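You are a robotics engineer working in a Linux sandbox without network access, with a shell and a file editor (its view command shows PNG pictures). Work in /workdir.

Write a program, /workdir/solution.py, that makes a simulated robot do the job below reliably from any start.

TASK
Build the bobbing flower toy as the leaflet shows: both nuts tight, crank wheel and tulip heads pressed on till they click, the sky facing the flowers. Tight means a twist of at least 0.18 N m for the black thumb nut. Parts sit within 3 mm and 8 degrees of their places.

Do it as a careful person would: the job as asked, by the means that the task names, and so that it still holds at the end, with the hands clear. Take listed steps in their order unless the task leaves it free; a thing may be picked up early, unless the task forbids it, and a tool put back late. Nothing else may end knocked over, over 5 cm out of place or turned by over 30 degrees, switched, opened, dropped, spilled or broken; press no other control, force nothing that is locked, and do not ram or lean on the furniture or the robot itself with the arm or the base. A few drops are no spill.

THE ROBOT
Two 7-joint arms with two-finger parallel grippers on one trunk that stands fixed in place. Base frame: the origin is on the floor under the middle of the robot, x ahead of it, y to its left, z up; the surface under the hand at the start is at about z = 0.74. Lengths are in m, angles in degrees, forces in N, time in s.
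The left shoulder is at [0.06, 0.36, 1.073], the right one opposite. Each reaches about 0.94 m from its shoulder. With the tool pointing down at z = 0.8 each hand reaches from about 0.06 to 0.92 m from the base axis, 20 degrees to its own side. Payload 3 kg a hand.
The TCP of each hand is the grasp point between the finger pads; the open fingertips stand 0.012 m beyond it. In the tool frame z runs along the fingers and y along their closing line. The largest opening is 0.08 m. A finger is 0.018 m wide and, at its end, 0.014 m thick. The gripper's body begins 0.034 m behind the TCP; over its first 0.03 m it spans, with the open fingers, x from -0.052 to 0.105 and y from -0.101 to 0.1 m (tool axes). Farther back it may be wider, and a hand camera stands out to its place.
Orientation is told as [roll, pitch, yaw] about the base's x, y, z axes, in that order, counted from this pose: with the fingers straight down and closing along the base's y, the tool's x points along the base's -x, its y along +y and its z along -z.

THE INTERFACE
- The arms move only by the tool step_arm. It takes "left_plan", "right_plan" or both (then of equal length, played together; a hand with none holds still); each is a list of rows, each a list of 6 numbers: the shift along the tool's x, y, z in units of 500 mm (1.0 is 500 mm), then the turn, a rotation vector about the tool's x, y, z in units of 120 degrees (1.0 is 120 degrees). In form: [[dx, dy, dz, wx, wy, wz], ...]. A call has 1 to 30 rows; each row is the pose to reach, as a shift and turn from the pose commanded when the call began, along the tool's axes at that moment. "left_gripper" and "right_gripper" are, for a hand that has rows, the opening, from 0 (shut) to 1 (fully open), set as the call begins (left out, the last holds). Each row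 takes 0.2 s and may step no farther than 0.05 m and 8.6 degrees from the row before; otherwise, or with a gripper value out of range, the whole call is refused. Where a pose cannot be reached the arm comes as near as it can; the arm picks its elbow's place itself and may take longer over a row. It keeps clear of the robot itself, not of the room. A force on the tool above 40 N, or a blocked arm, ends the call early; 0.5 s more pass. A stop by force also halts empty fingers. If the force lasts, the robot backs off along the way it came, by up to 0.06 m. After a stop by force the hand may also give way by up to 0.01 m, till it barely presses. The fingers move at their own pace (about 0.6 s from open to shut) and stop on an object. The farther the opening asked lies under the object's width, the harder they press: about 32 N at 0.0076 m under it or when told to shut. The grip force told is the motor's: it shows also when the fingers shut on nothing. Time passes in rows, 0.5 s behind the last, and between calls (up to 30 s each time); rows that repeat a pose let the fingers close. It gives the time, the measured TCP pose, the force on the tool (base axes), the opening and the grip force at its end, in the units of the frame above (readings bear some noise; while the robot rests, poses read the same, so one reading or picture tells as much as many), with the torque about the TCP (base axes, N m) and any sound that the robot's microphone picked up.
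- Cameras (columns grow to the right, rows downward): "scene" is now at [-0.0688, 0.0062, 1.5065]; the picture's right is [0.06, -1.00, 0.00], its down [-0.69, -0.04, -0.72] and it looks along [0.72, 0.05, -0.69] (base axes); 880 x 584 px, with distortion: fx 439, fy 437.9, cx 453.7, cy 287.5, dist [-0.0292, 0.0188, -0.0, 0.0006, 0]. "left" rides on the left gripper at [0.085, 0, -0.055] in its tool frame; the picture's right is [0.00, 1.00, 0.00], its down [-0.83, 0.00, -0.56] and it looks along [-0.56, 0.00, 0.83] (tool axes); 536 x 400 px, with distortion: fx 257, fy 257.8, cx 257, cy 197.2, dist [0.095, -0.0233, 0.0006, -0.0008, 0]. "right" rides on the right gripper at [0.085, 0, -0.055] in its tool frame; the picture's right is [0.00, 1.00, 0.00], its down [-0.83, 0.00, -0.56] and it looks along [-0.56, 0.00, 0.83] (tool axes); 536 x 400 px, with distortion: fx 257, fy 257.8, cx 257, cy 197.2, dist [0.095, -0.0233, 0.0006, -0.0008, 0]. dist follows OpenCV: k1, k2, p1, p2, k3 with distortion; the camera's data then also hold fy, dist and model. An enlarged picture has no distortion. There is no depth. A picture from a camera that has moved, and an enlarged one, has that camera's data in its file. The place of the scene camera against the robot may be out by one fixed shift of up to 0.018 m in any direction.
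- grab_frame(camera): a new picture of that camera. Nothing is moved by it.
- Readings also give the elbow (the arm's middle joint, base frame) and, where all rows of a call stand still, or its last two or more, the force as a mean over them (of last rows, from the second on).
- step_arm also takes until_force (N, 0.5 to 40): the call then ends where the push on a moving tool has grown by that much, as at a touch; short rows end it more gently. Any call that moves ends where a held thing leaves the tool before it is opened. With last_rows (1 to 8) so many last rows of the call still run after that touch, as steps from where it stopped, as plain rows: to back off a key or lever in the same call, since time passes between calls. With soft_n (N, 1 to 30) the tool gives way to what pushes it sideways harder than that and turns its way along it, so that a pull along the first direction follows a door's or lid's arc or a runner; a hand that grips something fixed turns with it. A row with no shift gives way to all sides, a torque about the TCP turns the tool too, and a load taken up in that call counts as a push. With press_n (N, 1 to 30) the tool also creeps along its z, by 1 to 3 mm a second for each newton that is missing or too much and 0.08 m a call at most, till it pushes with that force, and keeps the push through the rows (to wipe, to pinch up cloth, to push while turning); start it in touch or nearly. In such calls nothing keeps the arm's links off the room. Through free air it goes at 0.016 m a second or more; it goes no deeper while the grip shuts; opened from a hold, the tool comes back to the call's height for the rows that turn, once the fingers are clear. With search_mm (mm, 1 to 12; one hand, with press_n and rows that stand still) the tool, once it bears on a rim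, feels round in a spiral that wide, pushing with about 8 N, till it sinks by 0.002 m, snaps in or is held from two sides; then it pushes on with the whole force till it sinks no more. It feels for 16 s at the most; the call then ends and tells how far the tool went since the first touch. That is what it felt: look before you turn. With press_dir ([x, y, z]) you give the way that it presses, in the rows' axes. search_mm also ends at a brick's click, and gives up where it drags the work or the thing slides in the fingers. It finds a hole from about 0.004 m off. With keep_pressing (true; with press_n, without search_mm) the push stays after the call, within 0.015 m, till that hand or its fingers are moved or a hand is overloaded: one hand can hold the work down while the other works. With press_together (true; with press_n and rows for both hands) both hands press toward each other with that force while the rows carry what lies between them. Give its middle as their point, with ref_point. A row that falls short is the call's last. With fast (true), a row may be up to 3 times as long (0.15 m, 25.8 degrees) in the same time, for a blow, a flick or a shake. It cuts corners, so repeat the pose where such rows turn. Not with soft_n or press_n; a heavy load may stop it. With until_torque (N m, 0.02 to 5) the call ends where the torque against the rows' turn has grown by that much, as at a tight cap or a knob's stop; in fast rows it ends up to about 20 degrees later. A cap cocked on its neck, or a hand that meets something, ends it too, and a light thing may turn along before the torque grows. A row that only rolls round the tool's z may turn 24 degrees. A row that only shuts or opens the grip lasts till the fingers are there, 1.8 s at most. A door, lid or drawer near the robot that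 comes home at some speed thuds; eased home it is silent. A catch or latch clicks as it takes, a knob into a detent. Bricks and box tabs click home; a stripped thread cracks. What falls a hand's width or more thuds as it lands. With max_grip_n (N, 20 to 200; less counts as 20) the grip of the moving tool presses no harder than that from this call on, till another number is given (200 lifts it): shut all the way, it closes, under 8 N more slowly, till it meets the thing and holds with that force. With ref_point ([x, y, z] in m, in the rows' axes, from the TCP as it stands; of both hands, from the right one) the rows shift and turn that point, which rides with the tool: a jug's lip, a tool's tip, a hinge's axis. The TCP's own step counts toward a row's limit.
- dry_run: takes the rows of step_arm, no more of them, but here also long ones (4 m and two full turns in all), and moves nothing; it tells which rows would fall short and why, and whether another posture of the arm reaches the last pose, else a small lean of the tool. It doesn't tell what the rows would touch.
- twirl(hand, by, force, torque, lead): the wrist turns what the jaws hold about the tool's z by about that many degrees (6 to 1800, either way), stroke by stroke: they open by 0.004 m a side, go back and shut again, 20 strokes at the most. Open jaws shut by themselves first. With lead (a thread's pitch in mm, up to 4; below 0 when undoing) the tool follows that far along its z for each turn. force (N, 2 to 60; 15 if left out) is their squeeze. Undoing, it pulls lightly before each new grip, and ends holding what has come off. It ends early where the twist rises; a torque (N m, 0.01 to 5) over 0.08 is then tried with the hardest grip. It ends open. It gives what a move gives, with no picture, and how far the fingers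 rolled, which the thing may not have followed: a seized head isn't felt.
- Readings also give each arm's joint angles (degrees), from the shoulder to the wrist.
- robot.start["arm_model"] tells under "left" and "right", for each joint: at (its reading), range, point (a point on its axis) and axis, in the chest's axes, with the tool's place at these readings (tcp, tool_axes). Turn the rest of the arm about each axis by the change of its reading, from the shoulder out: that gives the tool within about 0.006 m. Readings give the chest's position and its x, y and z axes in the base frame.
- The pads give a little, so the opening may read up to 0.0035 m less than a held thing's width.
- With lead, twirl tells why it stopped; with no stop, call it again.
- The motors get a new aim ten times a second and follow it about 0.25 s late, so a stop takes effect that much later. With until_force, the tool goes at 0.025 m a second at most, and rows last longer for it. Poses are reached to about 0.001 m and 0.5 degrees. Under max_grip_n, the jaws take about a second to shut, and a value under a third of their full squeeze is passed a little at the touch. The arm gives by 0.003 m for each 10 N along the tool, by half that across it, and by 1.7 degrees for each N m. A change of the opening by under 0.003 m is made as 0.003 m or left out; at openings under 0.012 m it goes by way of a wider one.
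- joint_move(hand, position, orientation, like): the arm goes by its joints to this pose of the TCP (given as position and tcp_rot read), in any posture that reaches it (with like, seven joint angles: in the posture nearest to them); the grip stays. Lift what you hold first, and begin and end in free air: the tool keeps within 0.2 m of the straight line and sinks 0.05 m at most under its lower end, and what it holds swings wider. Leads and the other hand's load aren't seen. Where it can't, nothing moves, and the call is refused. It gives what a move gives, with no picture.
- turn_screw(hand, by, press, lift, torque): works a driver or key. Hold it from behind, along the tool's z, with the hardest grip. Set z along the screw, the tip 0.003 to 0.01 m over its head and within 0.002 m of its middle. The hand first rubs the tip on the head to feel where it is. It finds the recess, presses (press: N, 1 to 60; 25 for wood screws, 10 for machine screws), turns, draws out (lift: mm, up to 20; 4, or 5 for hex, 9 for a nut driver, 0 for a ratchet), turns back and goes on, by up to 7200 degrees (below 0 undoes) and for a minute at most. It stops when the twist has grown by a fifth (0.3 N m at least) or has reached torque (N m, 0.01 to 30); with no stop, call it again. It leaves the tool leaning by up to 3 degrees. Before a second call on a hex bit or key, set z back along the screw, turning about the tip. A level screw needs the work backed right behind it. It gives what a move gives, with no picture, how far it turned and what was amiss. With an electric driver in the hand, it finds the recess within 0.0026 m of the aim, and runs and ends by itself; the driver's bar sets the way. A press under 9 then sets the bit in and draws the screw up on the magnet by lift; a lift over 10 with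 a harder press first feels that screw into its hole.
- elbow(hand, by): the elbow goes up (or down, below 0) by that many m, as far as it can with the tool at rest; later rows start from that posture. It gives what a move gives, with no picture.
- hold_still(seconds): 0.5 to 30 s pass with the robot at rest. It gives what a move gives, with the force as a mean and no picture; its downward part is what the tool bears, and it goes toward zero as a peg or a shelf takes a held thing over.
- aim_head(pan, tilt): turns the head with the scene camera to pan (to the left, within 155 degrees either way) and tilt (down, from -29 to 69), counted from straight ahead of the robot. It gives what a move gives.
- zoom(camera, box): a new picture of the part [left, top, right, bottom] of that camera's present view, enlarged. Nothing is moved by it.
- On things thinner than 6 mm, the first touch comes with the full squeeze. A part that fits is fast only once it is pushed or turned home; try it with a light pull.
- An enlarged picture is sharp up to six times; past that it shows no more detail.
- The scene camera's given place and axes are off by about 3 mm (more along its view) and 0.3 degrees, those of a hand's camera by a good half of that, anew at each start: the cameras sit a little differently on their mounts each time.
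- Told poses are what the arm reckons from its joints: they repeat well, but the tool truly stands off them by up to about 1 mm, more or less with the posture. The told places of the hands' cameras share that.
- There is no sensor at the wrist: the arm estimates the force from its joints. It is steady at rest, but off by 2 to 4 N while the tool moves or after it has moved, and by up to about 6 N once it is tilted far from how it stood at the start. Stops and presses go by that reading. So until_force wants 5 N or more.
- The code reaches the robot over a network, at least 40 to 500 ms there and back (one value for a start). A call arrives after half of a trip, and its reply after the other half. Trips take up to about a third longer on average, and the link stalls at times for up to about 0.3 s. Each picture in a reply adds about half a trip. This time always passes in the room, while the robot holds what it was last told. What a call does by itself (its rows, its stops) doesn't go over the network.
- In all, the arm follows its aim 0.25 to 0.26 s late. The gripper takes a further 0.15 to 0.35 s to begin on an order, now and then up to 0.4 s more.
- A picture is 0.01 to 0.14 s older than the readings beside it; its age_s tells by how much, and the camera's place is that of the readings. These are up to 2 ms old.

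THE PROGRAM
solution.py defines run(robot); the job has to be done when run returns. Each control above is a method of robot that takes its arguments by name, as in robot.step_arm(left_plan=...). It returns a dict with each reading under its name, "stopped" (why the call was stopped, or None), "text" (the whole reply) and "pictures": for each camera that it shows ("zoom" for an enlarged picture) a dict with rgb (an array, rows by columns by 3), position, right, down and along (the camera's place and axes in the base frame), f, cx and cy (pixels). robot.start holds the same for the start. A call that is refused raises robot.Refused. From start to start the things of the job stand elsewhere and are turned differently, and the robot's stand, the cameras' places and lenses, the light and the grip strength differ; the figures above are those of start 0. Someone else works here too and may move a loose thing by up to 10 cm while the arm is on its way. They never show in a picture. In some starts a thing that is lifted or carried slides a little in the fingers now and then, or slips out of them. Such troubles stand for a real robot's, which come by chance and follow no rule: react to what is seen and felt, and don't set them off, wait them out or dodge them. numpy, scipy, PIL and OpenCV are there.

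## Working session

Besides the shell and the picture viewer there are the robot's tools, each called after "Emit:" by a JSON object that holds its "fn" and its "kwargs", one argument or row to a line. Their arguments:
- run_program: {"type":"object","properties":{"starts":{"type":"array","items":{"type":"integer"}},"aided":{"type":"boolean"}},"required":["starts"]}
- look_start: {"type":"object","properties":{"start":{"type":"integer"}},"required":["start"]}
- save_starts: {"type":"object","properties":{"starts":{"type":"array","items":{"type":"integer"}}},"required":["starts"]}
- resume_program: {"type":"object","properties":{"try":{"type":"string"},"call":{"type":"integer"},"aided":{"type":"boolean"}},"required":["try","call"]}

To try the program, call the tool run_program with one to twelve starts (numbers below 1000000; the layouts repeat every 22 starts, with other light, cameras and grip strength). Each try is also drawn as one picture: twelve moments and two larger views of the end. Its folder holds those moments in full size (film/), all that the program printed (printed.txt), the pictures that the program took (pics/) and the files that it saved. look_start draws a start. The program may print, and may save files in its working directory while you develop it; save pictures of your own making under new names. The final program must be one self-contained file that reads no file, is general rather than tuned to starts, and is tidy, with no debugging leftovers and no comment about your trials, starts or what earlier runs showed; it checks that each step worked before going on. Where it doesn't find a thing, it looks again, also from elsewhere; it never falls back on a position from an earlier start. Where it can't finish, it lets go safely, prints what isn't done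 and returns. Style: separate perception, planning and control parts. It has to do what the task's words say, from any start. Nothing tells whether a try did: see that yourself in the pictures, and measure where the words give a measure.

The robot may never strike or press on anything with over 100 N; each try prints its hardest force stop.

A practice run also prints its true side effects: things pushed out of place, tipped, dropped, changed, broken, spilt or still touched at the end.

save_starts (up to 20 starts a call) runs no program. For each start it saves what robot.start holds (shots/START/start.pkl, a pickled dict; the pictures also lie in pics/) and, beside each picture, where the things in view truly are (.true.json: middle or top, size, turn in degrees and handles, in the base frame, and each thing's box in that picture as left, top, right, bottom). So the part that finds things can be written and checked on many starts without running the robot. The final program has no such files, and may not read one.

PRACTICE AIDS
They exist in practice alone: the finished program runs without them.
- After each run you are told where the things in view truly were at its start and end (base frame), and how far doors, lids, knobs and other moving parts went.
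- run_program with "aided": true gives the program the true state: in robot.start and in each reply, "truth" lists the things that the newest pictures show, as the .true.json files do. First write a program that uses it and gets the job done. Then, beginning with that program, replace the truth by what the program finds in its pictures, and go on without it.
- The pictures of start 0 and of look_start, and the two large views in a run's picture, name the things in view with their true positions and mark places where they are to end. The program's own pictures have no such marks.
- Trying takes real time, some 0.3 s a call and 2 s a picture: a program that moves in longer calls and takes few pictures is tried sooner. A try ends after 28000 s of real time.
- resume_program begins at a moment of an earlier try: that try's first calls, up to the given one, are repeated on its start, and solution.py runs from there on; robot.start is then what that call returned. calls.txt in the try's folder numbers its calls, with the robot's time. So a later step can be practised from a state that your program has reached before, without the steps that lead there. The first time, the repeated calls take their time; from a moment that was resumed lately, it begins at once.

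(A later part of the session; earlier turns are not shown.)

```bash
cd /workdir; cat src/00*.py src/10_geometry.py src/20_shapes.py src/25_things.py 2>/dev/null
```

```text
"""Builds the bobbing flower toy as its leaflet shows.

The file has six parts: geometry, the shapes of the things, perception, planning, control and the job.
Poses are 4 x 4 matrices in the robot's base frame, in metres; shapes are written in millimetres.
"""
import copy
import itertools

import cv2
import numpy as np
from scipy.spatial import cKDTree
from scipy.spatial.transform import Rotation

# ======================================================================================================
# Geometry
# ======================================================================================================

MM = 0.001
X, Y, Z = np.eye(3)
TABLE = 0.74


def unit(v):
    v = np.asarray(v, float)
    return v / np.maximum(np.linalg.norm(v, axis=-1, keepdims=True), 1e-12)


def norm(v):
    return float(np.linalg.norm(v))


def wrap(angle):
    return (angle + 180.0) % 360.0 - 180.0


def angle_between(a, b):
    return float(np.degrees(np.arccos(np.clip(unit(a) @ unit(b), -1, 1))))


def heading(v):
    return float(np.degrees(np.arctan2(v[1], v[0])))


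def shift(*offset):
    T = np.eye(4)
    T[:3, 3] = np.ravel(offset)
    return T


def turn(axis, degrees):
    """A turn about an axis through the origin."""
    T = np.eye(4)
    T[:3, :3] = cv2.Rodrigues(unit(axis) * np.radians(degrees))[0]
    return T


def turn_about(point, rotation):
    """The same turn, about a point."""
    return shift(point) @ rotation @ shift(-np.asarray(point))


def turn_onto(a, b):
    """The smallest turn that takes the direction a to the direction b."""
    axis = np.cross(a, b)
    if norm(axis) < 1e-9:
        axis = np.cross(a, X if abs(unit(a)[0]) < 0.9 else Y)
    return turn(axis, angle_between(a, b))


def turn_vector(T):
    """The rotation vector of a pose, in degrees."""
    return Rotation.from_matrix(T[:3, :3]).as_rotvec(degrees=True)


def twist(six):
    """The pose for a shift and a rotation vector in radians."""
    return shift(six[:3]) @ turn(six[3:], np.degrees(norm(six[3:])))


def inverse(T):
    out = np.eye(4)
    out[:3, :3] = T[:3, :3].T
    out[:3, 3] = -T[:3, :3].T @ T[:3, 3]
    return out


def between(a, b, share):
    """The pose that lies at that share of the way from a to b."""
    change = inverse(a) @ b
    return a @ twist(share * np.append(at(change), np.radians(turn_vector(change))))


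def apply(T, points):
    return np.asarray(points, float) @ T[:3, :3].T + T[:3, 3]


def at(T):
    return T[:3, 3].copy()


def at_mm(x, y, z):
    return shift(x * MM, y * MM, z * MM)


def grid(*axes):
    return np.array(list(itertools.product(*axes)), float)


def steps(low, high, step):
    return np.linspace(low, high, int(round((high - low) / step)) + 1)


# ======================================================================================================
# Shapes
# ======================================================================================================

CLOTH, WOOD, DARK, GREEN, LIME, BLUE, ORANGE, RED, YELLOW, PURPLE, WHITE, AZURE, PLAIN = range(13)


class Loft:
    """A surface spanned by rings of equally many points (mm), with one paint for each band between two rings."""

    def __init__(self, rings, paints, place=None, inlay=False):
        rings = np.asarray(rings, float) * MM
        if place is not None:
            rings = apply(place, rings)
        bands, n = len(rings) - 1, rings.shape[1]
        ahead = np.roll(rings, -1, axis=1)
        self.quads = np.stack([rings[:-1], ahead[:-1], ahead[1:], rings[1:]], axis=2).reshape(-1, 4, 3)
        self.paint = np.repeat(np.broadcast_to(paints, bands), n)
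        self.inlay = inlay
        face = np.arange(bands * n).reshape(bands, n)
        rimmed = np.vstack([-np.ones((1, n), int), face, -np.ones((1, n), int)])
        self.edges = np.vstack([np.stack([rings, ahead], axis=2).reshape(-1, 2, 3),
                                np.stack([rings[:-1], rings[1:]], axis=2).reshape(-1, 2, 3)])
        self.sides = np.vstack([np.stack([rimmed[:-1], rimmed[1:]], axis=2).reshape(-1, 2),
                                np.stack([np.roll(face, 1, axis=1), face], axis=2).reshape(-1, 2)])

    def moved(self, T):
        twin = copy.copy(self)
        twin.quads, twin.edges = apply(T, self.quads), apply(T, self.edges)
        return twin


class Shape:
    """Several lofts as one rigid thing: faces and edges to look for, boxes and points to keep clear of."""

    def __init__(self, *lofts):
        self.lofts = lofts
        firsts = np.cumsum([0] + [len(loft.quads) for loft in lofts])
        self.quads = np.vstack([loft.quads for loft in lofts])
        self.paint = np.concatenate([loft.paint for loft in lofts])
        self.inlay = np.concatenate([np.full(len(loft.quads), loft.inlay) for loft in lofts])
        across = np.cross(self.quads[:, 2] - self.quads[:, 0], self.quads[:, 3] - self.quads[:, 1])
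        self.normal, self.areas = unit(across), np.linalg.norm(across, axis=1) / 2
        self.centre = self.quads.mean(axis=1)
        self.edges = np.vstack([loft.edges for loft in lofts])
        self.sides = np.vstack([np.where(loft.sides < 0, -1, loft.sides + first)
                                for loft, first in zip(lofts, firsts)])
        solid = [loft.quads.reshape(-1, 3) for loft in lofts if not loft.inlay]
        self.boxes = np.array([[points.min(axis=0), points.max(axis=0)] for points in solid])
        self.corners = grid(*zip(self.boxes[:, 0].min(axis=0), self.boxes[:, 1].max(axis=0)))
        self.middle = self.corners.mean(axis=0)
        self.radius = norm(self.corners[0] - self.middle)
        self._cloud = None

    @property
    def cloud(self):
        """Points on the surface, about 3 mm apart."""
        if self._cloud is None:
            patches = []
            for a, b, c, d in self.quads[~self.inlay]:
                s = np.linspace(0, 1, 2 + int(max(norm(b - a), norm(c - d)) / 0.003))[:, None, None]
                t = np.linspace(0, 1, 2 + int(max(norm(d - a), norm(c - b)) / 0.003))[None, :, None]
                patches.append(((a + (b - a) * s) * (1 - t) + (d + (c - d) * s) * t).reshape(-1, 3))
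            points = np.vstack(patches)
            outermost_first = points[np.argsort(-np.linalg.norm(points - self.middle, axis=1))]
            kept = np.unique(np.round(outermost_first / 0.003).astype(int), axis=0, return_index=True)[1]
            self._cloud = outermost_first[kept]
        return self._cloud


def joined(placed):
    return Shape(*[loft.moved(T) for shape, T in placed for loft in shape.lofts])


def ring(outline, z):
    outline = np.asarray(outline, float)
    return np.column_stack([outline, np.broadcast_to(z, len(outline))])


def circle(radius, n=24, centre=(0, 0)):
    a = np.arange(n) * 2 * np.pi / n
    radius = np.asarray(radius, float) * 2 / (1 + np.cos(np.pi / n))
    return np.column_stack([radius * np.cos(a), radius * np.sin(a)]) + centre


def rectangle(length, width, centre=(0, 0), rounding=0.0):
    arc = np.radians([0, 30, 60, 90] if rounding else [0])
    points = [(sx * (length / 2 - rounding) + rounding * np.cos(a + k * np.pi / 2),
               sy * (width / 2 - rounding) + rounding * np.sin(a + k * np.pi / 2))
              for k, (sx, sy) in enumerate([(1, 1), (-1, 1), (-1, -1), (1, -1)]) for a in arc]
    return np.array(points) + centre


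def prism(outline, low, high, paints, place=None):
    """A star-shaped, counter-clockwise outline drawn out along z; paints are for bottom, side and top."""
    hub = np.broadcast_to(np.mean(outline, axis=0), np.shape(outline))
    return Loft([ring(hub, low), ring(outline, low), ring(outline, high), ring(hub, high)], paints, place)


def lathe(profile, paints, place=None, n=24):
    """A body of revolution from (radius, z) pairs that run outward along the bottom, up, and back in."""
    return Loft([ring(circle(r, n), z) for r, z in profile], paints, place)


def lobed(profile, paints, lobes):
    """A body of revolution from (radius, depth of its lobes, z) triples."""
    wave = np.cos(np.arange(6 * lobes) * np.pi / 3)
    return Loft([ring(circle(r + depth * wave, len(wave)), z) for r, depth, z in profile], paints)


def inlay(outline, z, paint, place=None):
    """A patch, such as the mouth of a hole, that shows through the face just above it."""
    hub = np.broadcast_to(np.mean(outline, axis=0), np.shape(outline))
    return Loft([ring(outline, z), ring(hub, z)], paint, place, inlay=True)


ALONG_X = turn(Y, 90) @ turn(Z, 90)   # takes an outline's x, y to y, z and draws it out along x
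UPRIGHT = turn(X, 90)                 # takes an outline's x, y to x, z and draws it out along -y
SIDES = (-1, 1)
HALF_TURN = turn(Z, 180)
STUDS, PITCH = ((-92, -20), (92, 20)), 1.0


def base_shape():
    mouths = [rectangle(12.5, 40.8, (115 * side, 0)) for side in SIDES]
    mouths += [rectangle(60.8, 6.7, (30, -50)), rectangle(90.8, 6.7, (0, 52)), circle(4.15, 12, (-85, -48))]
    studs = [lathe([(3, 20), (3, 85), (3, 115.5), (1.8, 117), (0, 117)], [PLAIN, WHITE, WHITE, WHITE],
                   at_mm(*stud, 0), 12) for stud in STUDS]
    return Shape(prism(rectangle(289.6, 131.6, rounding=5), 0, 20, WOOD), *studs,
                 *[inlay(mouth, 19.1, DARK) for mouth in mouths])


def wall_shape():
    prong = np.array([(5.8, 48.6), (27.6, 48.6), (27.6, 85.6), (9.2, 85.6), (5.8, 80)])
    outlines = [rectangle(55.2, 34.2, (0, 31.5)), rectangle(39.2, 14, (0, 7.4)), prong, prong[::-1] * (-1, 1)]
    return Shape(*[prism(outline, -6, 6, [BLUE, WOOD, BLUE], ALONG_X) for outline in outlines])


def camshaft_shape():
    shaft = lathe([(0, -126.5), (4, -126.5), (5, -125.5), (5, 139.5), (4, 140.5), (0, 140.5)], WOOD, ALONG_X, 16)
    collars = [lathe([(0, -2.1), (8.7, -2.1), (8.7, 2.1), (0, 2.1)], WOOD, at_mm(105.6 * side, 0, 0) @ ALONG_X, 16)
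               for side in SIDES]
    cams = [lathe([(0, -8.1), (16.1, -8.1), (16.9, -7.3), (16.9, 7.3), (16.1, 8.1), (0, 8.1)], ORANGE,
                  turn(X, -120 * k) @ at_mm(52 * k, 0, 5) @ ALONG_X) for k in (-1, 0, 1)]
    return Shape(shaft, *collars, *cams)


def deck_shape():
    bushes = [lathe([(9, 12), (9, 25.3), (8.2, 26.1), (6, 26.1), (4.2, 24.3), (4.2, 12), (0, 12)],
                    [WOOD] * 4 + [DARK] * 2, at_mm(52 * k, 0, 0), 20) for k in (-1, 0, 1)]
    holes = [inlay(circle(3.3, 12, stud), 12, DARK) for stud in STUDS]
    return Shape(prism(rectangle(255.6, 55.7, rounding=4.7), 0, 12, [WOOD, WOOD, GREEN]), *bushes, *holes)


def nut_shape():
    return Shape(lobed([(3.3, 0, 0), (4.9, 0, 0), (11.5, 0.7, 0), (13.1, 0.7, 1.5), (13.1, 0.7, 14.5), (11.5, 0.7, 16),
                        (4.9, 0, 16), (3.3, 0, 16), (3.3, 0, 0)], [WOOD] + [DARK] * 5 + [WOOD, PLAIN], 8))


def crank_shape():
    corners = np.radians(22.5 + 45 * np.arange(8))
    return Shape(prism(26.05 * np.column_stack([np.cos(corners), np.sin(corners)]), 0, 17.5, RED, ALONG_X),
                 lathe([(5.8, 17.5), (5.8, 38), (4.6, 39.2), (0, 39.2)], WOOD, at_mm(0, 0, 14.3) @ ALONG_X, 16))


def stem_shape(length):
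    return Shape(lathe([(0, 0), (2.9, 0), (3.85, 1), (3.85, length - 0.7), (2.9, length + 0.3), (0, length + 0.3)],
                       GREEN, n=16),
                 lathe([(0, -3), (7.25, -3), (7.25, 0), (0, 0)], GREEN, at_mm(0, 0, length - 44), 16))


def leaf_shape():
    edge = [(7, 5.6), (11, 6.9), (15, 7), (19, 5.6), (22, 3.3)]
    blade = [(x, -y) for x, y in edge] + [(24.2, 0)] + edge[::-1]
    hub = lathe([(4.3, 0), (8.9, 0), (8.9, 14.3), (8.2, 15), (4.3, 15), (4.3, 0)], [LIME] * 4 + [PLAIN])
    return Shape(hub, prism(blade, 0, 3.5, LIME), prism(blade, 0, 3.5, LIME, HALF_TURN))


def tulip_shape(paint):
    return Shape(lobed([(0, 0, 0), (9.4, 0, 0), (12.6, 0, 3), (15.1, 0, 7), (16.6, 0.2, 12), (16.7, 0.5, 18),
                        (15.8, 1, 25), (13.9, 1.4, 30.9), (11.7, 1.4, 30.9), (9, 0, 18), (0, 0, 18)],
                       [paint] * 8 + [PLAIN] * 2, 5))


def toadstool_shape():
    return Shape(lathe([(0, 0), (3, 0), (4, 1), (4, 14), (7.05, 14), (7.05, 31), (0, 31)], WHITE, n=16),
                 lathe([(0, 31), (15.6, 31), (17, 33.5), (16, 39), (12.7, 43), (9.8, 46), (4, 47.6), (0, 48)], RED))


def fence_shape():
    picket = np.array([(-6, 20), (6, 20), (6, 44.5), (0, 52.5), (-6, 44.5)])
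    outlines = [rectangle(132, 14.2, (0, 21.1)), rectangle(60, 14, (0, 7))] + [picket + (20 * k, 0) for k in range(-3, 4)]
    return Shape(*[prism(outline, -3, 3, WHITE, UPRIGHT) for outline in outlines])


def sky_shape():
    a = np.linspace(1.08, -1.08, 15)
    arch = np.vstack([[(-94.7, 90), (94.7, 90)], np.column_stack([107.4 * np.sin(a), 98.2 + 107.7 * np.cos(a)])])
    panels = [(arch, AZURE), (rectangle(189.4, 30, (0, 75)), PLAIN), (rectangle(189.4, 46, (0, 37)), LIME),
              (rectangle(90, 14, (0, 7)), LIME)]
    return Shape(*[prism(outline, -3, 3, [WOOD, WOOD, paint], UPRIGHT) for outline, paint in panels],
                 inlay(circle(21.1, 24, (43.7, 155)), 3, YELLOW, UPRIGHT))


def block_shape(length, width, height, centre=(0, 0)):
    return Shape(prism(rectangle(length, width, centre, 4), 0, height, WOOD))


def cradle_shape():
    posts = [prism(rectangle(10, 14, (82 * u, 13 * v)), 0, 41, WOOD) for u in SIDES for v in SIDES]
    return Shape(prism(rectangle(188.5, 43, rounding=3), 0, 9, WOOD), *posts)


def leaflet_shape():
    return Shape(*[prism(rectangle(420, high - low, (0, (high + low) / 2)), -1, 1, paint, turn(X, -30) @ UPRIGHT)
                   for low, high, paint in ((0, 100, WHITE), (100, 297, PLAIN))])


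def finger_shape():
    """One finger as its own camera sees it, with its pad's face at y = 0."""
    def block(upper, lower, paint):
        rings = [ring([(x - 0.45, near), (x - 0.45, far), (-x - 0.45, far), (-x - 0.45, near)], z)
                 for z, near, far, x in (upper, lower)]
        return Loft([rings[0] * 0 + rings[0].mean(axis=0), *rings, rings[1] * 0 + rings[1].mean(axis=0)], paint)

    return Shape(block((-5.25, -0.3, 3, 9.15), (9.6, -0.3, 3, 9), PLAIN),
                 block((-5.25, 3, 9.43, 9.15), (9.6, 3, 9.45, 9), DARK),
                 block((-5.25, 9.43, 14.44, 9.15), (9.6, 9.45, 14.3, 9), WHITE),
                 block((-26, 16, 26, 10.5), (-5.25, 8.4, 15.4, 9.45), PLAIN))


# The hand behind its fingers, as boxes in the tool frame: x from, to, y from, to, z from, to.
HAND_BOXES = MM * np.array([(-20, 20, -101, 101, -64, -34), (-24, 24, -104, 104, -112, -64),
                            (-53, -20, -17, 17, -82, -44), (74, 109, -13, 13, -84, -49), (24, 80, -7, 7, -100, -70),
                            (-46, 46, -46, 46, -250, -108), (0, 75, -92, 92, -152, -113)]
                           ).reshape(-1, 3, 2).transpose(0, 2, 1)
FINGER_BOXES = MM * np.array([(-9, 9, 0, 14.5, -5, 12), (-9.5, 9.5, 8, 19, -12, -5), (-10, 10, 10, 23, -18, -12),
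                              (-10.5, 10.5, 10, 26.5, -30, -18), (-10.5, 10.5, 0, 26.5, -34, -30)]
                             ).reshape(-1, 3, 2).transpose(0, 2, 1)
FINGER = finger_shape()
HAND = Shape(*[prism(rectangle(*(high - low)[:2], (high + low)[:2] / 2), low[2], high[2], PLAIN)
               for low, high in HAND_BOXES / MM])


class Kind:
    """A sort of part.

    rests:  the ways it can lie on a table, each with the turn (degrees) after which it looks the same again.
            It may be put down in the first few of them, which steady counts.
    twins:  the motions that bring it onto itself.
    holds:  where two fingers can take it, twins aside: (point in mm, closing line, width in mm, cost) and, if
            the fingers can come from one side only, the way they point."""

    def __init__(self, name, shape, rests, twins=(np.eye(4),), holds=(), steady=1):
        self.name, self.shape, self.twins, self.holds, self.steady = name, shape, np.array(twins), holds, steady
        self.rests = [(self.on_table(T), period) for T, period in rests]
        self.is_round = len(twins) >= 24

    def on_table(self, T):
        points, middle = apply(T, self.shape.quads.reshape(-1, 3)), apply(T, self.shape.middle)
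        return shift(-middle[0], -middle[1], TABLE - points[:, 2].min()) @ T

    def like(self, pose, other):
        """The twin of a pose that comes nearest to another pose."""
        twin = max(pose @ self.twins, key=lambda T: np.trace(T[:3, :3].T @ other[:3, :3]))
        return twin @ turn(Z, heading(twin[:3, :3].T @ other[:3, 0]) * self.is_round)


def spins(axis, step):
    return [turn(axis, angle) for angle in range(0, 360, step)]


def axial_holds(width, costs, lines=(Y,)):
    """Holds across a thing's z axis, from the cost of each height."""
    return [((0, 0, z), line, width, cost) for z, cost in costs.items() for line in lines]


def picket_hold(end, slant, lean):
    """A hold across the corners of an end picket: one fingertip reaches into the gap beside it, as far as it goes."""
    (sin, cos), (flat, steep) = ((np.sin(a), np.cos(a)) for a in np.radians([slant, lean]))
    ahead, overlap = np.array([-end * sin, cos, 0]), 8 * sin - 0.6
    corner = (60 * end, 0, 43.5 - overlap * steep / flat) + ahead * (6 * sin - 3 * cos + overlap)
    way = ahead * flat - Z * steep
    return (corner - 12 * way - 9 * (ahead * steep + Z * flat), np.array([cos, end * sin, 0]), 12 * cos + 6 * sin,
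            (60 - lean) / 15 + (33 - slant) / 6, way)


def stem_kind(name, length):
    return Kind(name, stem_shape(length), [(turn(Y, 90 + 190 / (length - 45)), 360), (turn(Y, 85.7), 360)], spins(Z, 15),
                axial_holds(7.7, {length - 10: 0.5, length - 18: 0.1, length - 27: 0}))


def tulip_kind(name, paint):
    return Kind(name, tulip_shape(paint), [(STANDING, 72), (turn(X, 180), 72), (turn(Y, 75), 360), (turn(Y, 105), 360)],
                spins(Z, 15), axial_holds(33.4, {14: 0, 18: 0.3}))


STANDING = np.eye(4)
BASE = Kind("base", base_shape(), [(STANDING, 360)])
LEAFLET = Kind("leaflet", leaflet_shape(), [(STANDING, 360)])
WALL = Kind("wall", wall_shape(), [(STANDING, 180), (turn(Y, 90), 360), (turn(X, 90), 360)], spins(Z, 180),
            axial_holds(55.2, {58: 0, 66: 0.2, 74: 0.6, 40: 0.5})
            + [((0, 18, z), X, 12, cost) for z, cost in ((60, 0.5), (68, 0.7), (75, 1))])
CAMSHAFT = Kind("camshaft", camshaft_shape(), [(turn(X, angle), 360) for angle in range(0, 360, 60)],
                holds=[((x, 0, 0), T[:3, 1], 10, 0) for x in (-26, 26) for T in spins(X, 15)[:12]])
DECK = Kind("deck", deck_shape(), [(STANDING, 180), (turn(X, 90), 360)], spins(Z, 180),
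            [((x, 0, z), Y, 55.7, x / 40 + z / 10 - 1) for x in (0, 20) for z in (10, 12, 14, 16, 17.5)])
NUT = Kind("nut", nut_shape(), [(STANDING, 45), (turn(X, 90) @ turn(Z, 22.5), 180)],
           [T @ flip for T in spins(Z, 15) for flip in (STANDING, turn_about((0, 0, 8 * MM), turn(X, 180)))],
           axial_holds(26.5, {8: 0, 12: 0, 16: 0.1}))
CRANK = Kind("crank wheel", crank_shape(),
             [(turn(X, angle), 360) for angle in (0, 90, 180, 270)] + [(turn(Y, -90), 360), (turn(Y, 60), 360)],
             holds=[(apply(T, (x, 0, z)), T[:3, 1], 48, abs(z) / 10 + abs(x - 9) / 10)
                    for T in spins(X, 45)[:4] for x in (9, 13.5) for z in (-4, 0, 4)], steady=5)
LEAF = Kind("leaf pair", leaf_shape(), [(STANDING, 180), (turn(X, 180), 180), (turn(X, 90), 360)], spins(Z, 180),
            axial_holds(17.8, {8: 0, 14: 0.1}) + axial_holds(17.8, {17.5: 0.6}, [T[:3, 1] for T in spins(Z, 15)[:12]]))
TOADSTOOL = Kind("toadstool", toadstool_shape(), [(turn(Y, 69), 360), (turn(Y, 150), 360), (STANDING, 1)], spins(Z, 15),
                 axial_holds(34, {34: 0}))
FENCE = Kind("fence", fence_shape(), [(turn(X, 90), 360), (STANDING, 180)], spins(Z, 180),
             [picket_hold(end, slant, lean) for end in SIDES for slant in (27, 33) for lean in (60, 52, 45)], steady=0)
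SKY = Kind("sky", sky_shape(), [(turn(X, 90), 360), (turn(X, -90), 360)],
           holds=[((side * x, 0, z), Y, 6, 0) for side in SIDES
                  for x, z in ((84, 60), (84, 90), (84, 120), (83, 145), (68, 166), (48, 182), (25, 192))], steady=0)
STEM_LENGTHS = (122, 146, 100)
STEMS = [stem_kind(f"{name} stem", length) for name, length in zip(("medium", "long", "short"), STEM_LENGTHS)]
TULIPS = [tulip_kind("red tulip", RED), tulip_kind("yellow tulip", YELLOW), tulip_kind("purple tulip", PURPLE)]

# The holders that the kit comes in, and what stands where in them.
RACKS = [
    (Kind("cradle", cradle_shape(), [(STANDING, 360)]), [(CAMSHAFT, at_mm(0, 0, 32.8))]),
    (Kind("wall rack", block_shape(170, 76, 22), [(STANDING, 360)]),
     [(WALL, at_mm(-59, 0, 8)), (WALL, at_mm(-1, 0, 8)), (CRANK, at_mm(43.3, 0, 32))]),
    (Kind("sky rack", block_shape(200, 99.5, 22), [(STANDING, 360)]),
     [(FENCE, at_mm(0, -27.3, 8)), (SKY, at_mm(0, 28, 8) @ turn(X, -3.8))]),
    (Kind("stem rack", block_shape(190, 49.6, 34), [(STANDING, 360)]),
     [(TOADSTOOL, at_mm(-69, 0, 20)), (STEMS[1], at_mm(-23, 0, 8)), (STEMS[2], at_mm(23, 0, 8)),
      (STEMS[0], at_mm(69, 0, 8))]),
]
FENCE_SLOT, SKY_SLOT, SKY_RIGHTED = at_mm(30, -50, 6), at_mm(0, 52, 6), at_mm(0, 28.8, 8) @ turn(X, 2.5)
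LOOSE = [DECK, *TULIPS, NUT, NUT, LEAF, LEAF, LEAF]
MOVING = [CAMSHAFT, CRANK, LEAF, *STEMS, *TULIPS]


class Thing:
    """One thing on the table. It rides on its parent: a rack, the toy, a hand or nothing."""

    def __init__(self, kind, local=None, parent=None):
        self.kind, self.shape, self.local, self.parent = kind, kind.shape, local, parent

    @property
    def root(self):
        return self.parent.root if isinstance(self.parent, Thing) else self

    def rides_on(self, other):
        return self is other or (isinstance(self.parent, Thing) and self.parent.rides_on(other))

    @property
    def known(self):
        return self.root.local is not None

    @property
    def pose(self):
        return self.local if self.parent is None else self.parent.pose @ self.local

    @pose.setter
    def pose(self, T):
        self.local = T if self.parent is None else inverse(self.parent.pose) @ T

    @property
    def middle(self):
        return apply(self.pose, self.shape.middle)

    def attach(self, parent, pose=None):
        pose = self.pose if pose is None else pose
        self.parent = parent
        self.pose = pose

    def forget(self):
        self.parent = self.local = None
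```

```bash
cd /workdir; cat src/30_vision.py src/35_world.py
```

```text
# ======================================================================================================
# Perception
# ======================================================================================================

class Palette:
    """Tells for each colour how likely it is to be each of the paints, after balancing on the table's colour."""

    BALANCED_CLOTH = np.array([82.0, 100.0, 116.0])
    # paint: (log red over green, log blue over green, log brightness over the table's), and their spreads
    SAMPLES = [
        (CLOTH, (-0.17, 0.125, -0.2), (0.05, 0.05, 0.55)),
        (WOOD, (0.22, -0.32, -0.35), (0.08, 0.075, 0.42)),
        (DARK, (-0.03, 0.03, -1.15), (0.08, 0.08, 0.36)),
        (DARK, (0.24, -0.33, -1.75), (0.13, 0.15, 0.4)),
        (GREEN, (-0.64, -0.6, -0.6), (0.11, 0.11, 0.45)),
        (LIME, (-0.51, -0.83, -0.45), (0.07, 0.15, 0.45)),
        (LIME, (-0.37, -0.72, -0.35), (0.06, 0.1, 0.45)),
        (BLUE, (-0.36, 0.57, -0.75), (0.2, 0.13, 0.5)),
        (ORANGE, (0.63, -0.89, -0.35), (0.1, 0.24, 0.45)),
        (RED, (0.95, -0.04, -0.6), (0.2, 0.1, 0.55)),
        (YELLOW, (0.13, -1.25, -0.1), (0.07, 0.33, 0.4)),
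        (PURPLE, (0.4, 0.75, -0.5), (0.12, 0.13, 0.45)),
        (WHITE, (-0.01, -0.01, 0.05), (0.055, 0.055, 0.42)),
        (AZURE, (-0.36, 0.22, 0.1), (0.06, 0.05, 0.4)),
    ]

    def __init__(self, samples):
        """The samples are colours from around the table top, which is the commonest tint among them."""
        tints = self.features(samples)[:, :2]
        alike = np.linalg.norm(tints[:, None] - tints[None], axis=2) < 0.05
        cloth = self.cloth = np.median(samples[alike[alike.sum(axis=1).argmax()]], axis=0)
        levels = np.arange(64) * 4 + 1.5
        colours = np.stack(np.meshgrid(levels, levels, levels, indexing="ij"), axis=-1).reshape(-1, 3)
        features = self.features(colours * (self.BALANCED_CLOTH / cloth))
        odds = np.zeros((PLAIN + 1, len(colours)), np.float32)
        for paint, mean, spread in self.SAMPLES:
            far = (((features - mean) / spread) ** 2).sum(axis=1)
            odds[paint] += (1 + far / 10) ** -6.5 / np.prod(spread)
        self.table = odds / (odds.sum(axis=0) + 0.02)

    @staticmethod
    def features(rgb):
        r, g, b = np.log(rgb.T + 6.0)
        return np.column_stack([r - g, b - g, np.log(rgb.mean(axis=1) + 6.0) - np.log(106.0)])

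    def chance(self, paint, rgb):
        level = np.clip(rgb, 0, 255).astype(np.int32) >> 2
        return self.table[paint, (level[..., 0] << 12) + (level[..., 1] << 6) + level[..., 2]]


class Camera:
    """A pinhole camera; its axes are the picture's right, its down and the way it looks."""

    def __init__(self, origin, axes, focal, middle, size):
        self.origin, self.axes, self.focal = np.array(origin, float), np.array(axes, float), float(focal)
        self.middle, self.size = np.array(middle, float), np.array(size)

    def project(self, points):
        local = (points - self.origin) @ self.axes.T
        depth = np.maximum(local[..., 2], 1e-3)
        return local[..., :2] * (self.focal / depth[..., None]) + self.middle, depth

    def shows(self, pixels, margin=3):
        return np.all((pixels > margin) & (pixels < self.size - 1 - margin), axis=-1)

    def rays(self, pixels):
        """Directions through the pixels, scaled to unit depth."""
        flat = (np.asarray(pixels, float) - self.middle) / self.focal
        return flat @ self.axes[:2] + self.axes[2]

    def box_around(self, points):
        """The part of the picture to enlarge so that it shows these points."""
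        pixels = np.clip(self.project(np.asarray(points))[0], 0, self.size)
        low, high = pixels.min(axis=0), pixels.max(axis=0)
        half = self.size / 2 * np.clip(((high - low + 8) / self.size).max(), 1 / 6, 0.99)
        middle = np.clip((low + high) / 2, half, self.size - half)
        return [int(round(edge)) for edge in (*(middle - half), *(middle + half))]


class View(Camera):
    """An enlarged picture, with how far its camera may be off (slack) and the hands as they stood in it."""

    def __init__(self, picture, name, camera, slack, hands, palette):
        self.rgb = cv2.GaussianBlur(np.asarray(picture["rgb"], np.float32), (0, 0), 0.7)
        super().__init__(camera.origin, camera.axes, picture["f"], (picture["cx"], picture["cy"]), self.rgb.shape[1::-1])
        self.name, self.slack, self.hands, self.palette = name, slack, hands, palette
        self._chances = {}

    def colours(self, pixels):
        return cv2.remap(self.rgb, pixels.astype(np.float32), None, cv2.INTER_LINEAR, borderMode=cv2.BORDER_REPLICATE)

    def chances(self, paint):
        if paint not in self._chances:
            self._chances[paint] = self.palette.chance(paint, self.rgb)
        return self._chances[paint]


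def cast(view, placed, pixels):
    """Depth, paint and owner of what each pixel would show of the placed shapes; -1 where it shows none."""
    depth, paint, owner = np.full(len(pixels), np.inf), np.full(len(pixels), -1), np.full(len(pixels), -1)
    rays = view.rays(pixels)
    for index, (shape, T) in enumerate(placed):
        eye, local = apply(inverse(T), view.origin), rays @ T[:3, :3]
        toward = shape.middle - eye
        along = unit(local) @ toward
        near = np.flatnonzero((toward @ toward - along ** 2 < shape.radius ** 2) & (along > -shape.radius))
        faces = np.flatnonzero(((shape.centre - eye) * shape.normal).sum(axis=1) < -1e-9)
        if not len(near) or not len(faces):
            continue
        spokes = shape.quads[faces] - eye
        planes = np.cross(spokes, np.roll(spokes, -1, axis=1))
        inside = np.ones((len(near), len(faces)), bool)
        for k in range(4):
            inside &= local[near] @ planes[:, k].T <= 1e-15
        ray, face = np.nonzero(inside)
        ray, face = near[ray], faces[face]
        slope = np.minimum((local[ray] * shape.normal[face]).sum(axis=1), -1e-9)
        far = ((shape.centre[face] - eye) * shape.normal[face]).sum(axis=1) / slope
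        far = far + shape.inlay[face] * 0.0015 / slope
        order = np.argsort(-far)
        order = order[far[order] < depth[ray[order]]]
        depth[ray[order]], paint[ray[order]], owner[ray[order]] = far[order], shape.paint[face[order]], index
    return depth, paint, owner


class Outline:
    """Points on the visible paint borders of a shape, with their normals in the picture pointing away from it."""

    def __init__(self, view, shape, T, others=(), count=160):
        eye = apply(inverse(T), view.origin)
        front = np.append(((shape.centre - eye) * shape.normal).sum(axis=1) < 0, False)[shape.sides]
        paints = np.append(shape.paint, -1)[shape.sides]
        ends, depth = view.project(apply(T, shape.edges))
        border = (front[:, 0] != front[:, 1]) | (front[:, 0] & (paints[:, 0] != paints[:, 1]))
        length = np.linalg.norm(ends[:, 1] - ends[:, 0], axis=1) * (border & (depth.min(axis=1) > 0.01))
        total = np.cumsum(np.minimum(length, 3000))
        marks = np.arange(0.5, total[-1], 2.0)
        edge = np.searchsorted(total, marks)
        part = 1 - (total[edge] - marks) / np.minimum(length[edge], 3000)
        points = shape.edges[edge, 0] + (shape.edges[edge, 1] - shape.edges[edge, 0]) * part[:, None]
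        pixels, depth = view.project(apply(T, points))
        chosen = np.flatnonzero(view.shows(pixels, 5))
        chosen = chosen[::1 + len(chosen) // (2 * count)]
        edge, part, points, pixels, depth = (a[chosen] for a in (edge, part, points, pixels, depth))
        normal = unit(ends[edge, 1] - ends[edge, 0]) @ [[0, 1], [-1, 0]]
        probes = np.vstack([pixels - 0.4 * normal, pixels + 0.4 * normal])
        far, paint, owner = (a.reshape(2, -1) for a in cast(view, [(shape, T), *others], probes))
        inner = np.argmin(np.where(owner == 0, far, np.inf), axis=0)
        each = np.arange(len(edge))
        own, other = paint[inner, each], paint[1 - inner, each]
        good = (owner[inner, each] == 0) & (own != other) & (own != PLAIN) & (far.min(axis=0) > depth - 0.004)
        good &= np.where(owner[1 - inner, each] == 0, other != PLAIN, far[1 - inner, each] > depth - 0.001)
        self.edge, self.part, self.points = edge[good], part[good], points[good]
        self.pixels, self.depth = pixels[good], depth[good]
        self.normal = (normal * (1 - 2 * inner)[:, None])[good]
        self.own, self.other = own[good], np.where(other == PLAIN, -1, other)[good]

    def match(self, view, reach):
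        """How far along its normal each point's border lies in the picture, and how plain the evidence is."""
        if not len(self.points):
            return np.zeros(0), np.zeros(0)
        span = int(np.clip(reach * view.focal / np.median(self.depth), 2, 70))
        offsets = np.arange(-span - 3, span + 4)
        rgb = view.colours(self.pixels[:, None] + offsets[None, :, None] * self.normal[:, None])
        own = view.palette.chance(self.own[:, None], rgb)
        other = view.palette.chance(self.other[:, None], rgb)
        leaving = (own[:, :-6] + own[:, 1:-5] - own[:, 5:-1] - own[:, 6:]) / 2
        entering = (other[:, 5:-1] + other[:, 6:] - other[:, :-6] - other[:, 1:-5]) / 2
        evidence = np.clip(np.where(self.other[:, None] < 0, leaving, 0.6 * leaving + 0.4 * entering), 0, 1)
        root = np.sqrt(rgb + 4)
        slope = np.linalg.norm(root[:, 2:] - root[:, :-2], axis=2)
        before, here, after = slope[:, 1:-3], slope[:, 2:-2], slope[:, 3:-1]
        peak = (here >= before) & (here >= after)
        score = peak * evidence * np.sqrt(here) * np.exp(-(offsets[3:-3] / (span + 1.0)) ** 2)
        best = (np.arange(len(score)), score.argmax(axis=1))
        fine = (after[best] - before[best]) / np.maximum(2 * (2 * here[best] - before[best] - after[best]), 1e-6)
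        strength = peak[best] * np.clip(evidence[best] * 2, 0, 1) * np.clip(here[best] / 0.4, 0, 1)
        return offsets[3:-3][best[1]] + np.clip(fine, -0.5, 0.5), strength


class Guess:
    """A shape's pose as far as it is known: it may be off by these spreads (mm, degrees) in the given frame."""

    def __init__(self, shape, pose, frame, spread):
        self.shape, self.first, self.frame = shape, pose, frame
        self.spread = np.maximum(spread, 1e-3) * np.array([MM] * 3 + [np.pi / 180] * 3)
        self.change = np.zeros(6)
        self.support = self.points = 0

    @property
    def pose(self):
        return self.frame @ twist(self.change) @ inverse(self.frame) @ self.first


def fit(guesses, views, others=(), reach=0.004):
    """Moves the guesses till their outlines lie on the borders in the views; each camera may shift by its slack.

    Each guess gets its support, the share of its outline that was found. The cameras' shifts are returned."""
    cameras = sorted({view.name for view in views})
    slots = {camera: 6 * len(guesses) + 3 * k for k, camera in enumerate(cameras)}
    slack = {view.name: view.slack for view in views}
    spread = np.concatenate([guess.spread for guess in guesses] + [[slack[camera]] * 3 for camera in cameras])
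    state = np.concatenate([guess.change for guess in guesses] + [np.zeros(3 * len(cameras))])
    origins = [view.origin for view in views]

    def take(state):
        for k, guess in enumerate(guesses):
            guess.change = state[6 * k:6 * k + 6]
        for view, origin in zip(views, origins):
            view.origin = origin + state[slots[view.name]:][:3]

    def sight(reach):
        found = []
        for (k, guess), view in itertools.product(enumerate(guesses), views):
            rest = [(g.shape, g.pose) for g in guesses if g is not guess] + list(others) + view.hands
            outline = Outline(view, guess.shape, guess.pose, rest)
            offset, strength = outline.match(view, reach)
            if len(offset):
                found.append((k, view, outline, outline.pixels + offset[:, None] * outline.normal, strength))
        return found

    def misfit(k, view, outline, targets):
        """Distances (m) of the outline's points from their borders, their noise, and their derivatives."""
        guess = guesses[k]
        points = apply(guess.pose, outline.points)
        pixels, depth = view.project(points)
        across = outline.normal @ view.axes[:2]
        across -= np.outer(((pixels - view.middle) * outline.normal).sum(axis=1) / view.focal, view.axes[2])
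        levers = points - apply(guess.frame, guess.change[:3])
        rates = np.zeros((len(points), len(state)))
        rates[:, 6 * k:6 * k + 3] = across @ guess.frame[:3, :3]
        rates[:, 6 * k + 3:6 * k + 6] = np.cross(levers, across) @ guess.frame[:3, :3]
        rates[:, slots[view.name]:slots[view.name] + 3] = -across
        errors = ((pixels - targets) * outline.normal).sum(axis=1) * depth / view.focal
        return errors, np.hypot(0.5 * depth / view.focal, 0.00015), rates

    ladder = [reach]
    while ladder[-1] > 0.0012:
        ladder.append(ladder[-1] * 0.6)
    for rung in [reach] + ladder + [0.0008]:
        found = sight(rung)
        for narrowing in (0.6, 0.35, 0.2, 0.2):
            normal, pull = np.diag(spread ** -2.0), -state / spread ** 2
            for k, view, outline, targets, strength in found:
                errors, noise, rates = misfit(k, view, outline, targets)
                width = np.maximum(rung * narrowing, 1.5 * noise)
                weights = strength / (1 + (errors / width) ** 2) ** 2 / np.maximum(noise, width / 3) ** 2
                weights *= min(1.0, 50 / len(errors))
                normal += rates.T @ (rates * weights[:, None])
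                pull -= rates.T @ (errors * weights)
            state = state + np.linalg.solve(normal, pull)
            take(state)
    hits, counts = np.zeros(len(guesses)), np.zeros(len(guesses))
    for k, view, outline, targets, strength in found:
        errors, noise, _ = misfit(k, view, outline, targets)
        hits[k] += ((np.abs(errors) < 3 * noise) & (strength > 0.4)).sum()
        counts[k] += len(errors)
    for guess, hit, count in zip(guesses, hits, counts):
        guess.support, guess.points = hit / max(count, 20), int(count)
    for view, origin in zip(views, origins):
        view.origin = origin
    return {camera: state[slot:slot + 3] for camera, slot in slots.items()}


def scan(view, shape, poses, offsets, blur, known=(), keep=4):
    """The likeliest distinct placements among the poses shifted by the offsets; known things are blanked out."""
    spread = blur * view.focal / np.median(view.project(apply(poses[0], shape.middle) + offsets)[1])
    maps = np.zeros((PLAIN + 1, *view.rgb.shape[:2]), np.float32)
    for paint in np.unique(shape.paint):
        free = np.ones(view.rgb.shape[:2], np.uint8)
        for other, T in known:
            pixels, depth = view.project(apply(T, other.quads[other.paint == paint]))
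            for quad in pixels[depth.min(axis=1) > 0.01].round().astype(np.int32):
                cv2.fillConvexPoly(free, quad, 0)
        maps[paint] = cv2.GaussianBlur(view.chances(paint) * cv2.erode(free, None), (0, 0), max(0.5 * spread, 0.6))
    outlines = [(T, Outline(view, shape, T, count=70)) for T in poses]
    outlines = [(T, outline) for T, outline in outlines if len(outline.points) >= 12]
    if outlines and len(offsets) > 1000:
        chief = np.bincount(np.concatenate([outline.own for _, outline in outlines])).argmax()
        middle = np.vstack([apply(T, outline.points[outline.own == chief]) for T, outline in outlines]).mean(axis=0)
        side = 1 + int(shape.radius / blur * spread)
        pixels = view.project(middle + offsets)[0]
        column, row = np.clip(pixels, 0, view.size - 1).astype(int).T
        presence = cv2.blur(maps[chief], (side, side))[row, column] * view.shows(pixels, -side / 2)
        offsets = offsets[presence >= 0.25 * presence.max()]

    def scores(outline, T, offsets, which):
        pixels = view.project(apply(T, outline.points[which]) + offsets[:, None])[0]
        total = 0
        for side in (1, -1):
            probe = pixels - side * max(spread, 1.5) * outline.normal[which]
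            column, row = np.moveaxis(np.clip(probe + 0.5, 0, view.size - 1).astype(int), -1, 0)
            total = total + side * maps[outline.own[which], row, column] * view.shows(pixels)
        return total.mean(axis=1)

    found = []
    for T, outline in outlines:
        rough = scores(outline, T, offsets, slice(None, None, 1 + len(outline.points) // 16))
        likely = offsets[np.argsort(-rough)[:400]]
        fine = scores(outline, T, likely, slice(None))
        found += [(fine[k], shift(likely[k]) @ T) for k in np.argsort(-fine)[:40]]
    best = []
    for score, T in sorted(found, key=lambda item: -item[0]):
        corners = apply(T, shape.corners)
        if all(np.linalg.norm(corners[:, None] - apply(B, shape.corners), axis=2).min(axis=1).max()
               > max(4 * blur, 0.5 * shape.radius * (shape.radius < 0.04)) for _, B in best):
            best.append((score, T))
            if len(best) == keep:
                break
    return best


class World:
    """Where everything is believed to be."""

    def __init__(self):
        self.base, self.leaflet = Thing(BASE), Thing(LEAFLET)
        self.racks = [Thing(kind) for kind, _ in RACKS]
        racked = [Thing(kind, T, rack) for rack, (_, contents) in zip(self.racks, RACKS) for kind, T in contents]
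        self.things = [self.base, self.leaflet, *self.racks, *racked, *[Thing(kind) for kind in LOOSE]]

    def of_kind(self, kind):
        return [thing for thing in self.things if thing.kind is kind]

    def placed(self, without=()):
        return [(thing.shape, thing.pose) for thing in self.things if thing.known and thing not in without]

    def clouds(self, without=()):
        return [apply(T, shape.cloud) for shape, T in self.placed(without)]

    def group(self, root, without=()):
        """A thing with all that rides on it."""
        return [thing for thing in self.things if thing.rides_on(root) and thing not in without]

    def moving_parts(self):
        return [thing for thing in self.group(self.base) if thing.kind in MOVING]

    def group_shape(self, root, without=()):
        def within(thing):
            return np.eye(4) if thing is root else within(thing.parent) @ thing.local

        group = self.group(root, without)
        return joined([(thing.shape, within(thing)) for thing in group]) if len(group) > 1 else root.shape


# How far a pose may be off, in mm along and degrees about a frame's axes.
FLAT = (10, 10, 0.6, 0.2, 0.2, 10)
FREE = (12, 12, 8, 15, 15, 15)
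HELD = (3, 1, 3, 1.5, 6, 1.5)

WORK_AREA = ((0.78, 0.0), (0.28, 0.5))


def trusted(guess):
    return guess is not None and guess.support > 0.5 and guess.points >= 20


def search(shape, rests, views, area, known, spread=FLAT, yaws=None):
    """The best guess of a shape that rests in one of the given ways in an area: (centre, half its extent)."""
    (centre, half), guesses = area, []
    step = float(np.clip(shape.radius / 8, 0.003, 0.005))
    step_turn = float(np.clip(np.degrees(2 * step / shape.radius), 3, 15))
    offsets = grid(steps(-half[0], half[0], step), steps(-half[1], half[1], step), [0])
    poses = [shift(centre[0], centre[1], 0) @ turn(Z, yaw) @ T for T, period in rests
             for yaw in (np.arange(0, period, step_turn) if yaws is None else steps(*yaws, step_turn))]
    for score, T in scan(views[0], shape, poses, offsets, step, known):
        if score > 0.1 and (not guesses or score > 0.7 * guesses[0][0]):
            guess = Guess(shape, T, shift(apply(T, shape.middle)), spread)
            fit([guess], views, known, 1.5 * step)
            middle = apply(guess.pose, shape.middle)
            if all(other is not shape or norm(apply(B, other.middle) - middle) > 0.012 for other, B in known):
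                guesses.append((score, guess))
    return max(guesses, key=lambda found: found[0] + found[1].support, default=(0, None))[1]


def find(world, root, views):
    """Looks all over the work area for a thing that stands by itself; first as a kit is laid out, then anyhow."""
    shape, known = world.group_shape(root, world.moving_parts()), world.placed(world.group(root))
    facing = (-135, -45) if root.shape.radius > 0.09 else None
    guess = search(shape, root.kind.rests[:1], views, WORK_AREA, known, FLAT, facing)
    if not trusted(guess) or guess.support < 0.65:
        other = search(shape, root.kind.rests, views, WORK_AREA, known, FREE if root.kind.holds else FLAT)
        guess = other if not trusted(guess) or (trusted(other) and other.support > guess.support + 0.1) else guess
    if trusted(guess):
        root.pose = guess.pose
    return trusted(guess)


def track(world, root, views, without=(), spread=FLAT, far=0.03):
    """Corrects the pose of a thing that stands by itself from near views; False if it isn't about there."""
    without = [*without, *world.moving_parts()]
    shape, known = world.group_shape(root, without), world.placed(world.group(root, without))
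    frame = shift(apply(root.pose, shape.middle))
    guess = Guess(shape, root.pose, frame, spread)
    fit([guess], views, known, 0.004)
    if not trusted(guess) or guess.support < 0.7:
        span = min(np.degrees(far / shape.radius), 90)
        other = search(shape, [(shift(-frame[0, 3], -frame[1, 3], 0) @ root.pose, 0)], views, (at(frame), (far, far)),
                       known, spread, (-span, span))
        guess = other if trusted(other) and other.support > guess.support + 0.05 else guess
    if trusted(guess):
        root.pose = guess.pose
    return trusted(guess)


def refit(world, thing, views, spread, frame=None, reach=0.003):
    """A guess of one thing's pose, made from where it is believed to be."""
    guess = Guess(thing.shape, thing.pose, shift(thing.middle) if frame is None else frame, spread)
    fit([guess], views, world.placed([thing]), reach)
    return guess


def track_stem(world, stem, views):
    """Corrects how high a stem stands on its cam and how it leans in its bush."""
    shape, known = world.group_shape(stem), world.placed(world.group(stem))
    bush = stem.parent.pose @ shift(np.round(stem.local[0, 3] / 0.052) * 0.052, 0, 0.013)
    lowest_pose = stem.kind.like(bush @ at_mm(0, 0, -35), stem.pose)
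    guesses = [Guess(shape, shift(0, 0, rise) @ lowest_pose, bush, (0.7, 0.7, 2, 1.5, 1.5, 0)) for rise in steps(0, 0.012, 0.003)]
    for guess in guesses:
        fit([guess], views, known, 0.002)
    best = max(guesses, key=lambda guess: guess.support)
    if trusted(best):
        stem.pose = best.pose
    return trusted(best)


def track_held(world, thing, tool, views):
    """Corrects how a thing lies in the fingers, between which it may have slid or swung."""
    guess = refit(world, thing, views, HELD, tool)
    if not trusted(guess) or guess.support < 0.7:
        known = world.placed([thing])
        poses = [tool @ turn(Y, angle) @ thing.local for angle in steps(-45, 45, 5)]
        offsets = grid(steps(-0.04, 0.04, 0.002), [0], steps(-0.04, 0.04, 0.002)) @ tool[:3, :3].T
        for _, T in scan(views[0], thing.shape, poses, offsets, 0.002, known):
            other = Guess(thing.shape, T, tool, HELD)
            fit([other], views, known, 0.003)
            guess = other if trusted(other) and other.support > guess.support + 0.05 else guess
    if trusted(guess):
        thing.pose = guess.pose
    return trusted(guess)


def mount_error(view, fingers):
    """How far a hand's camera sits from its told place, judged by its own fingers."""
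    view.hands, view.slack = [], 0.004
    guesses = [Guess(shape, T, T, np.zeros(6)) for shape, T in fingers]
    error = fit(guesses, [view], reach=0.006)[view.name]
    return error if all(trusted(guess) for guess in guesses) else None
```

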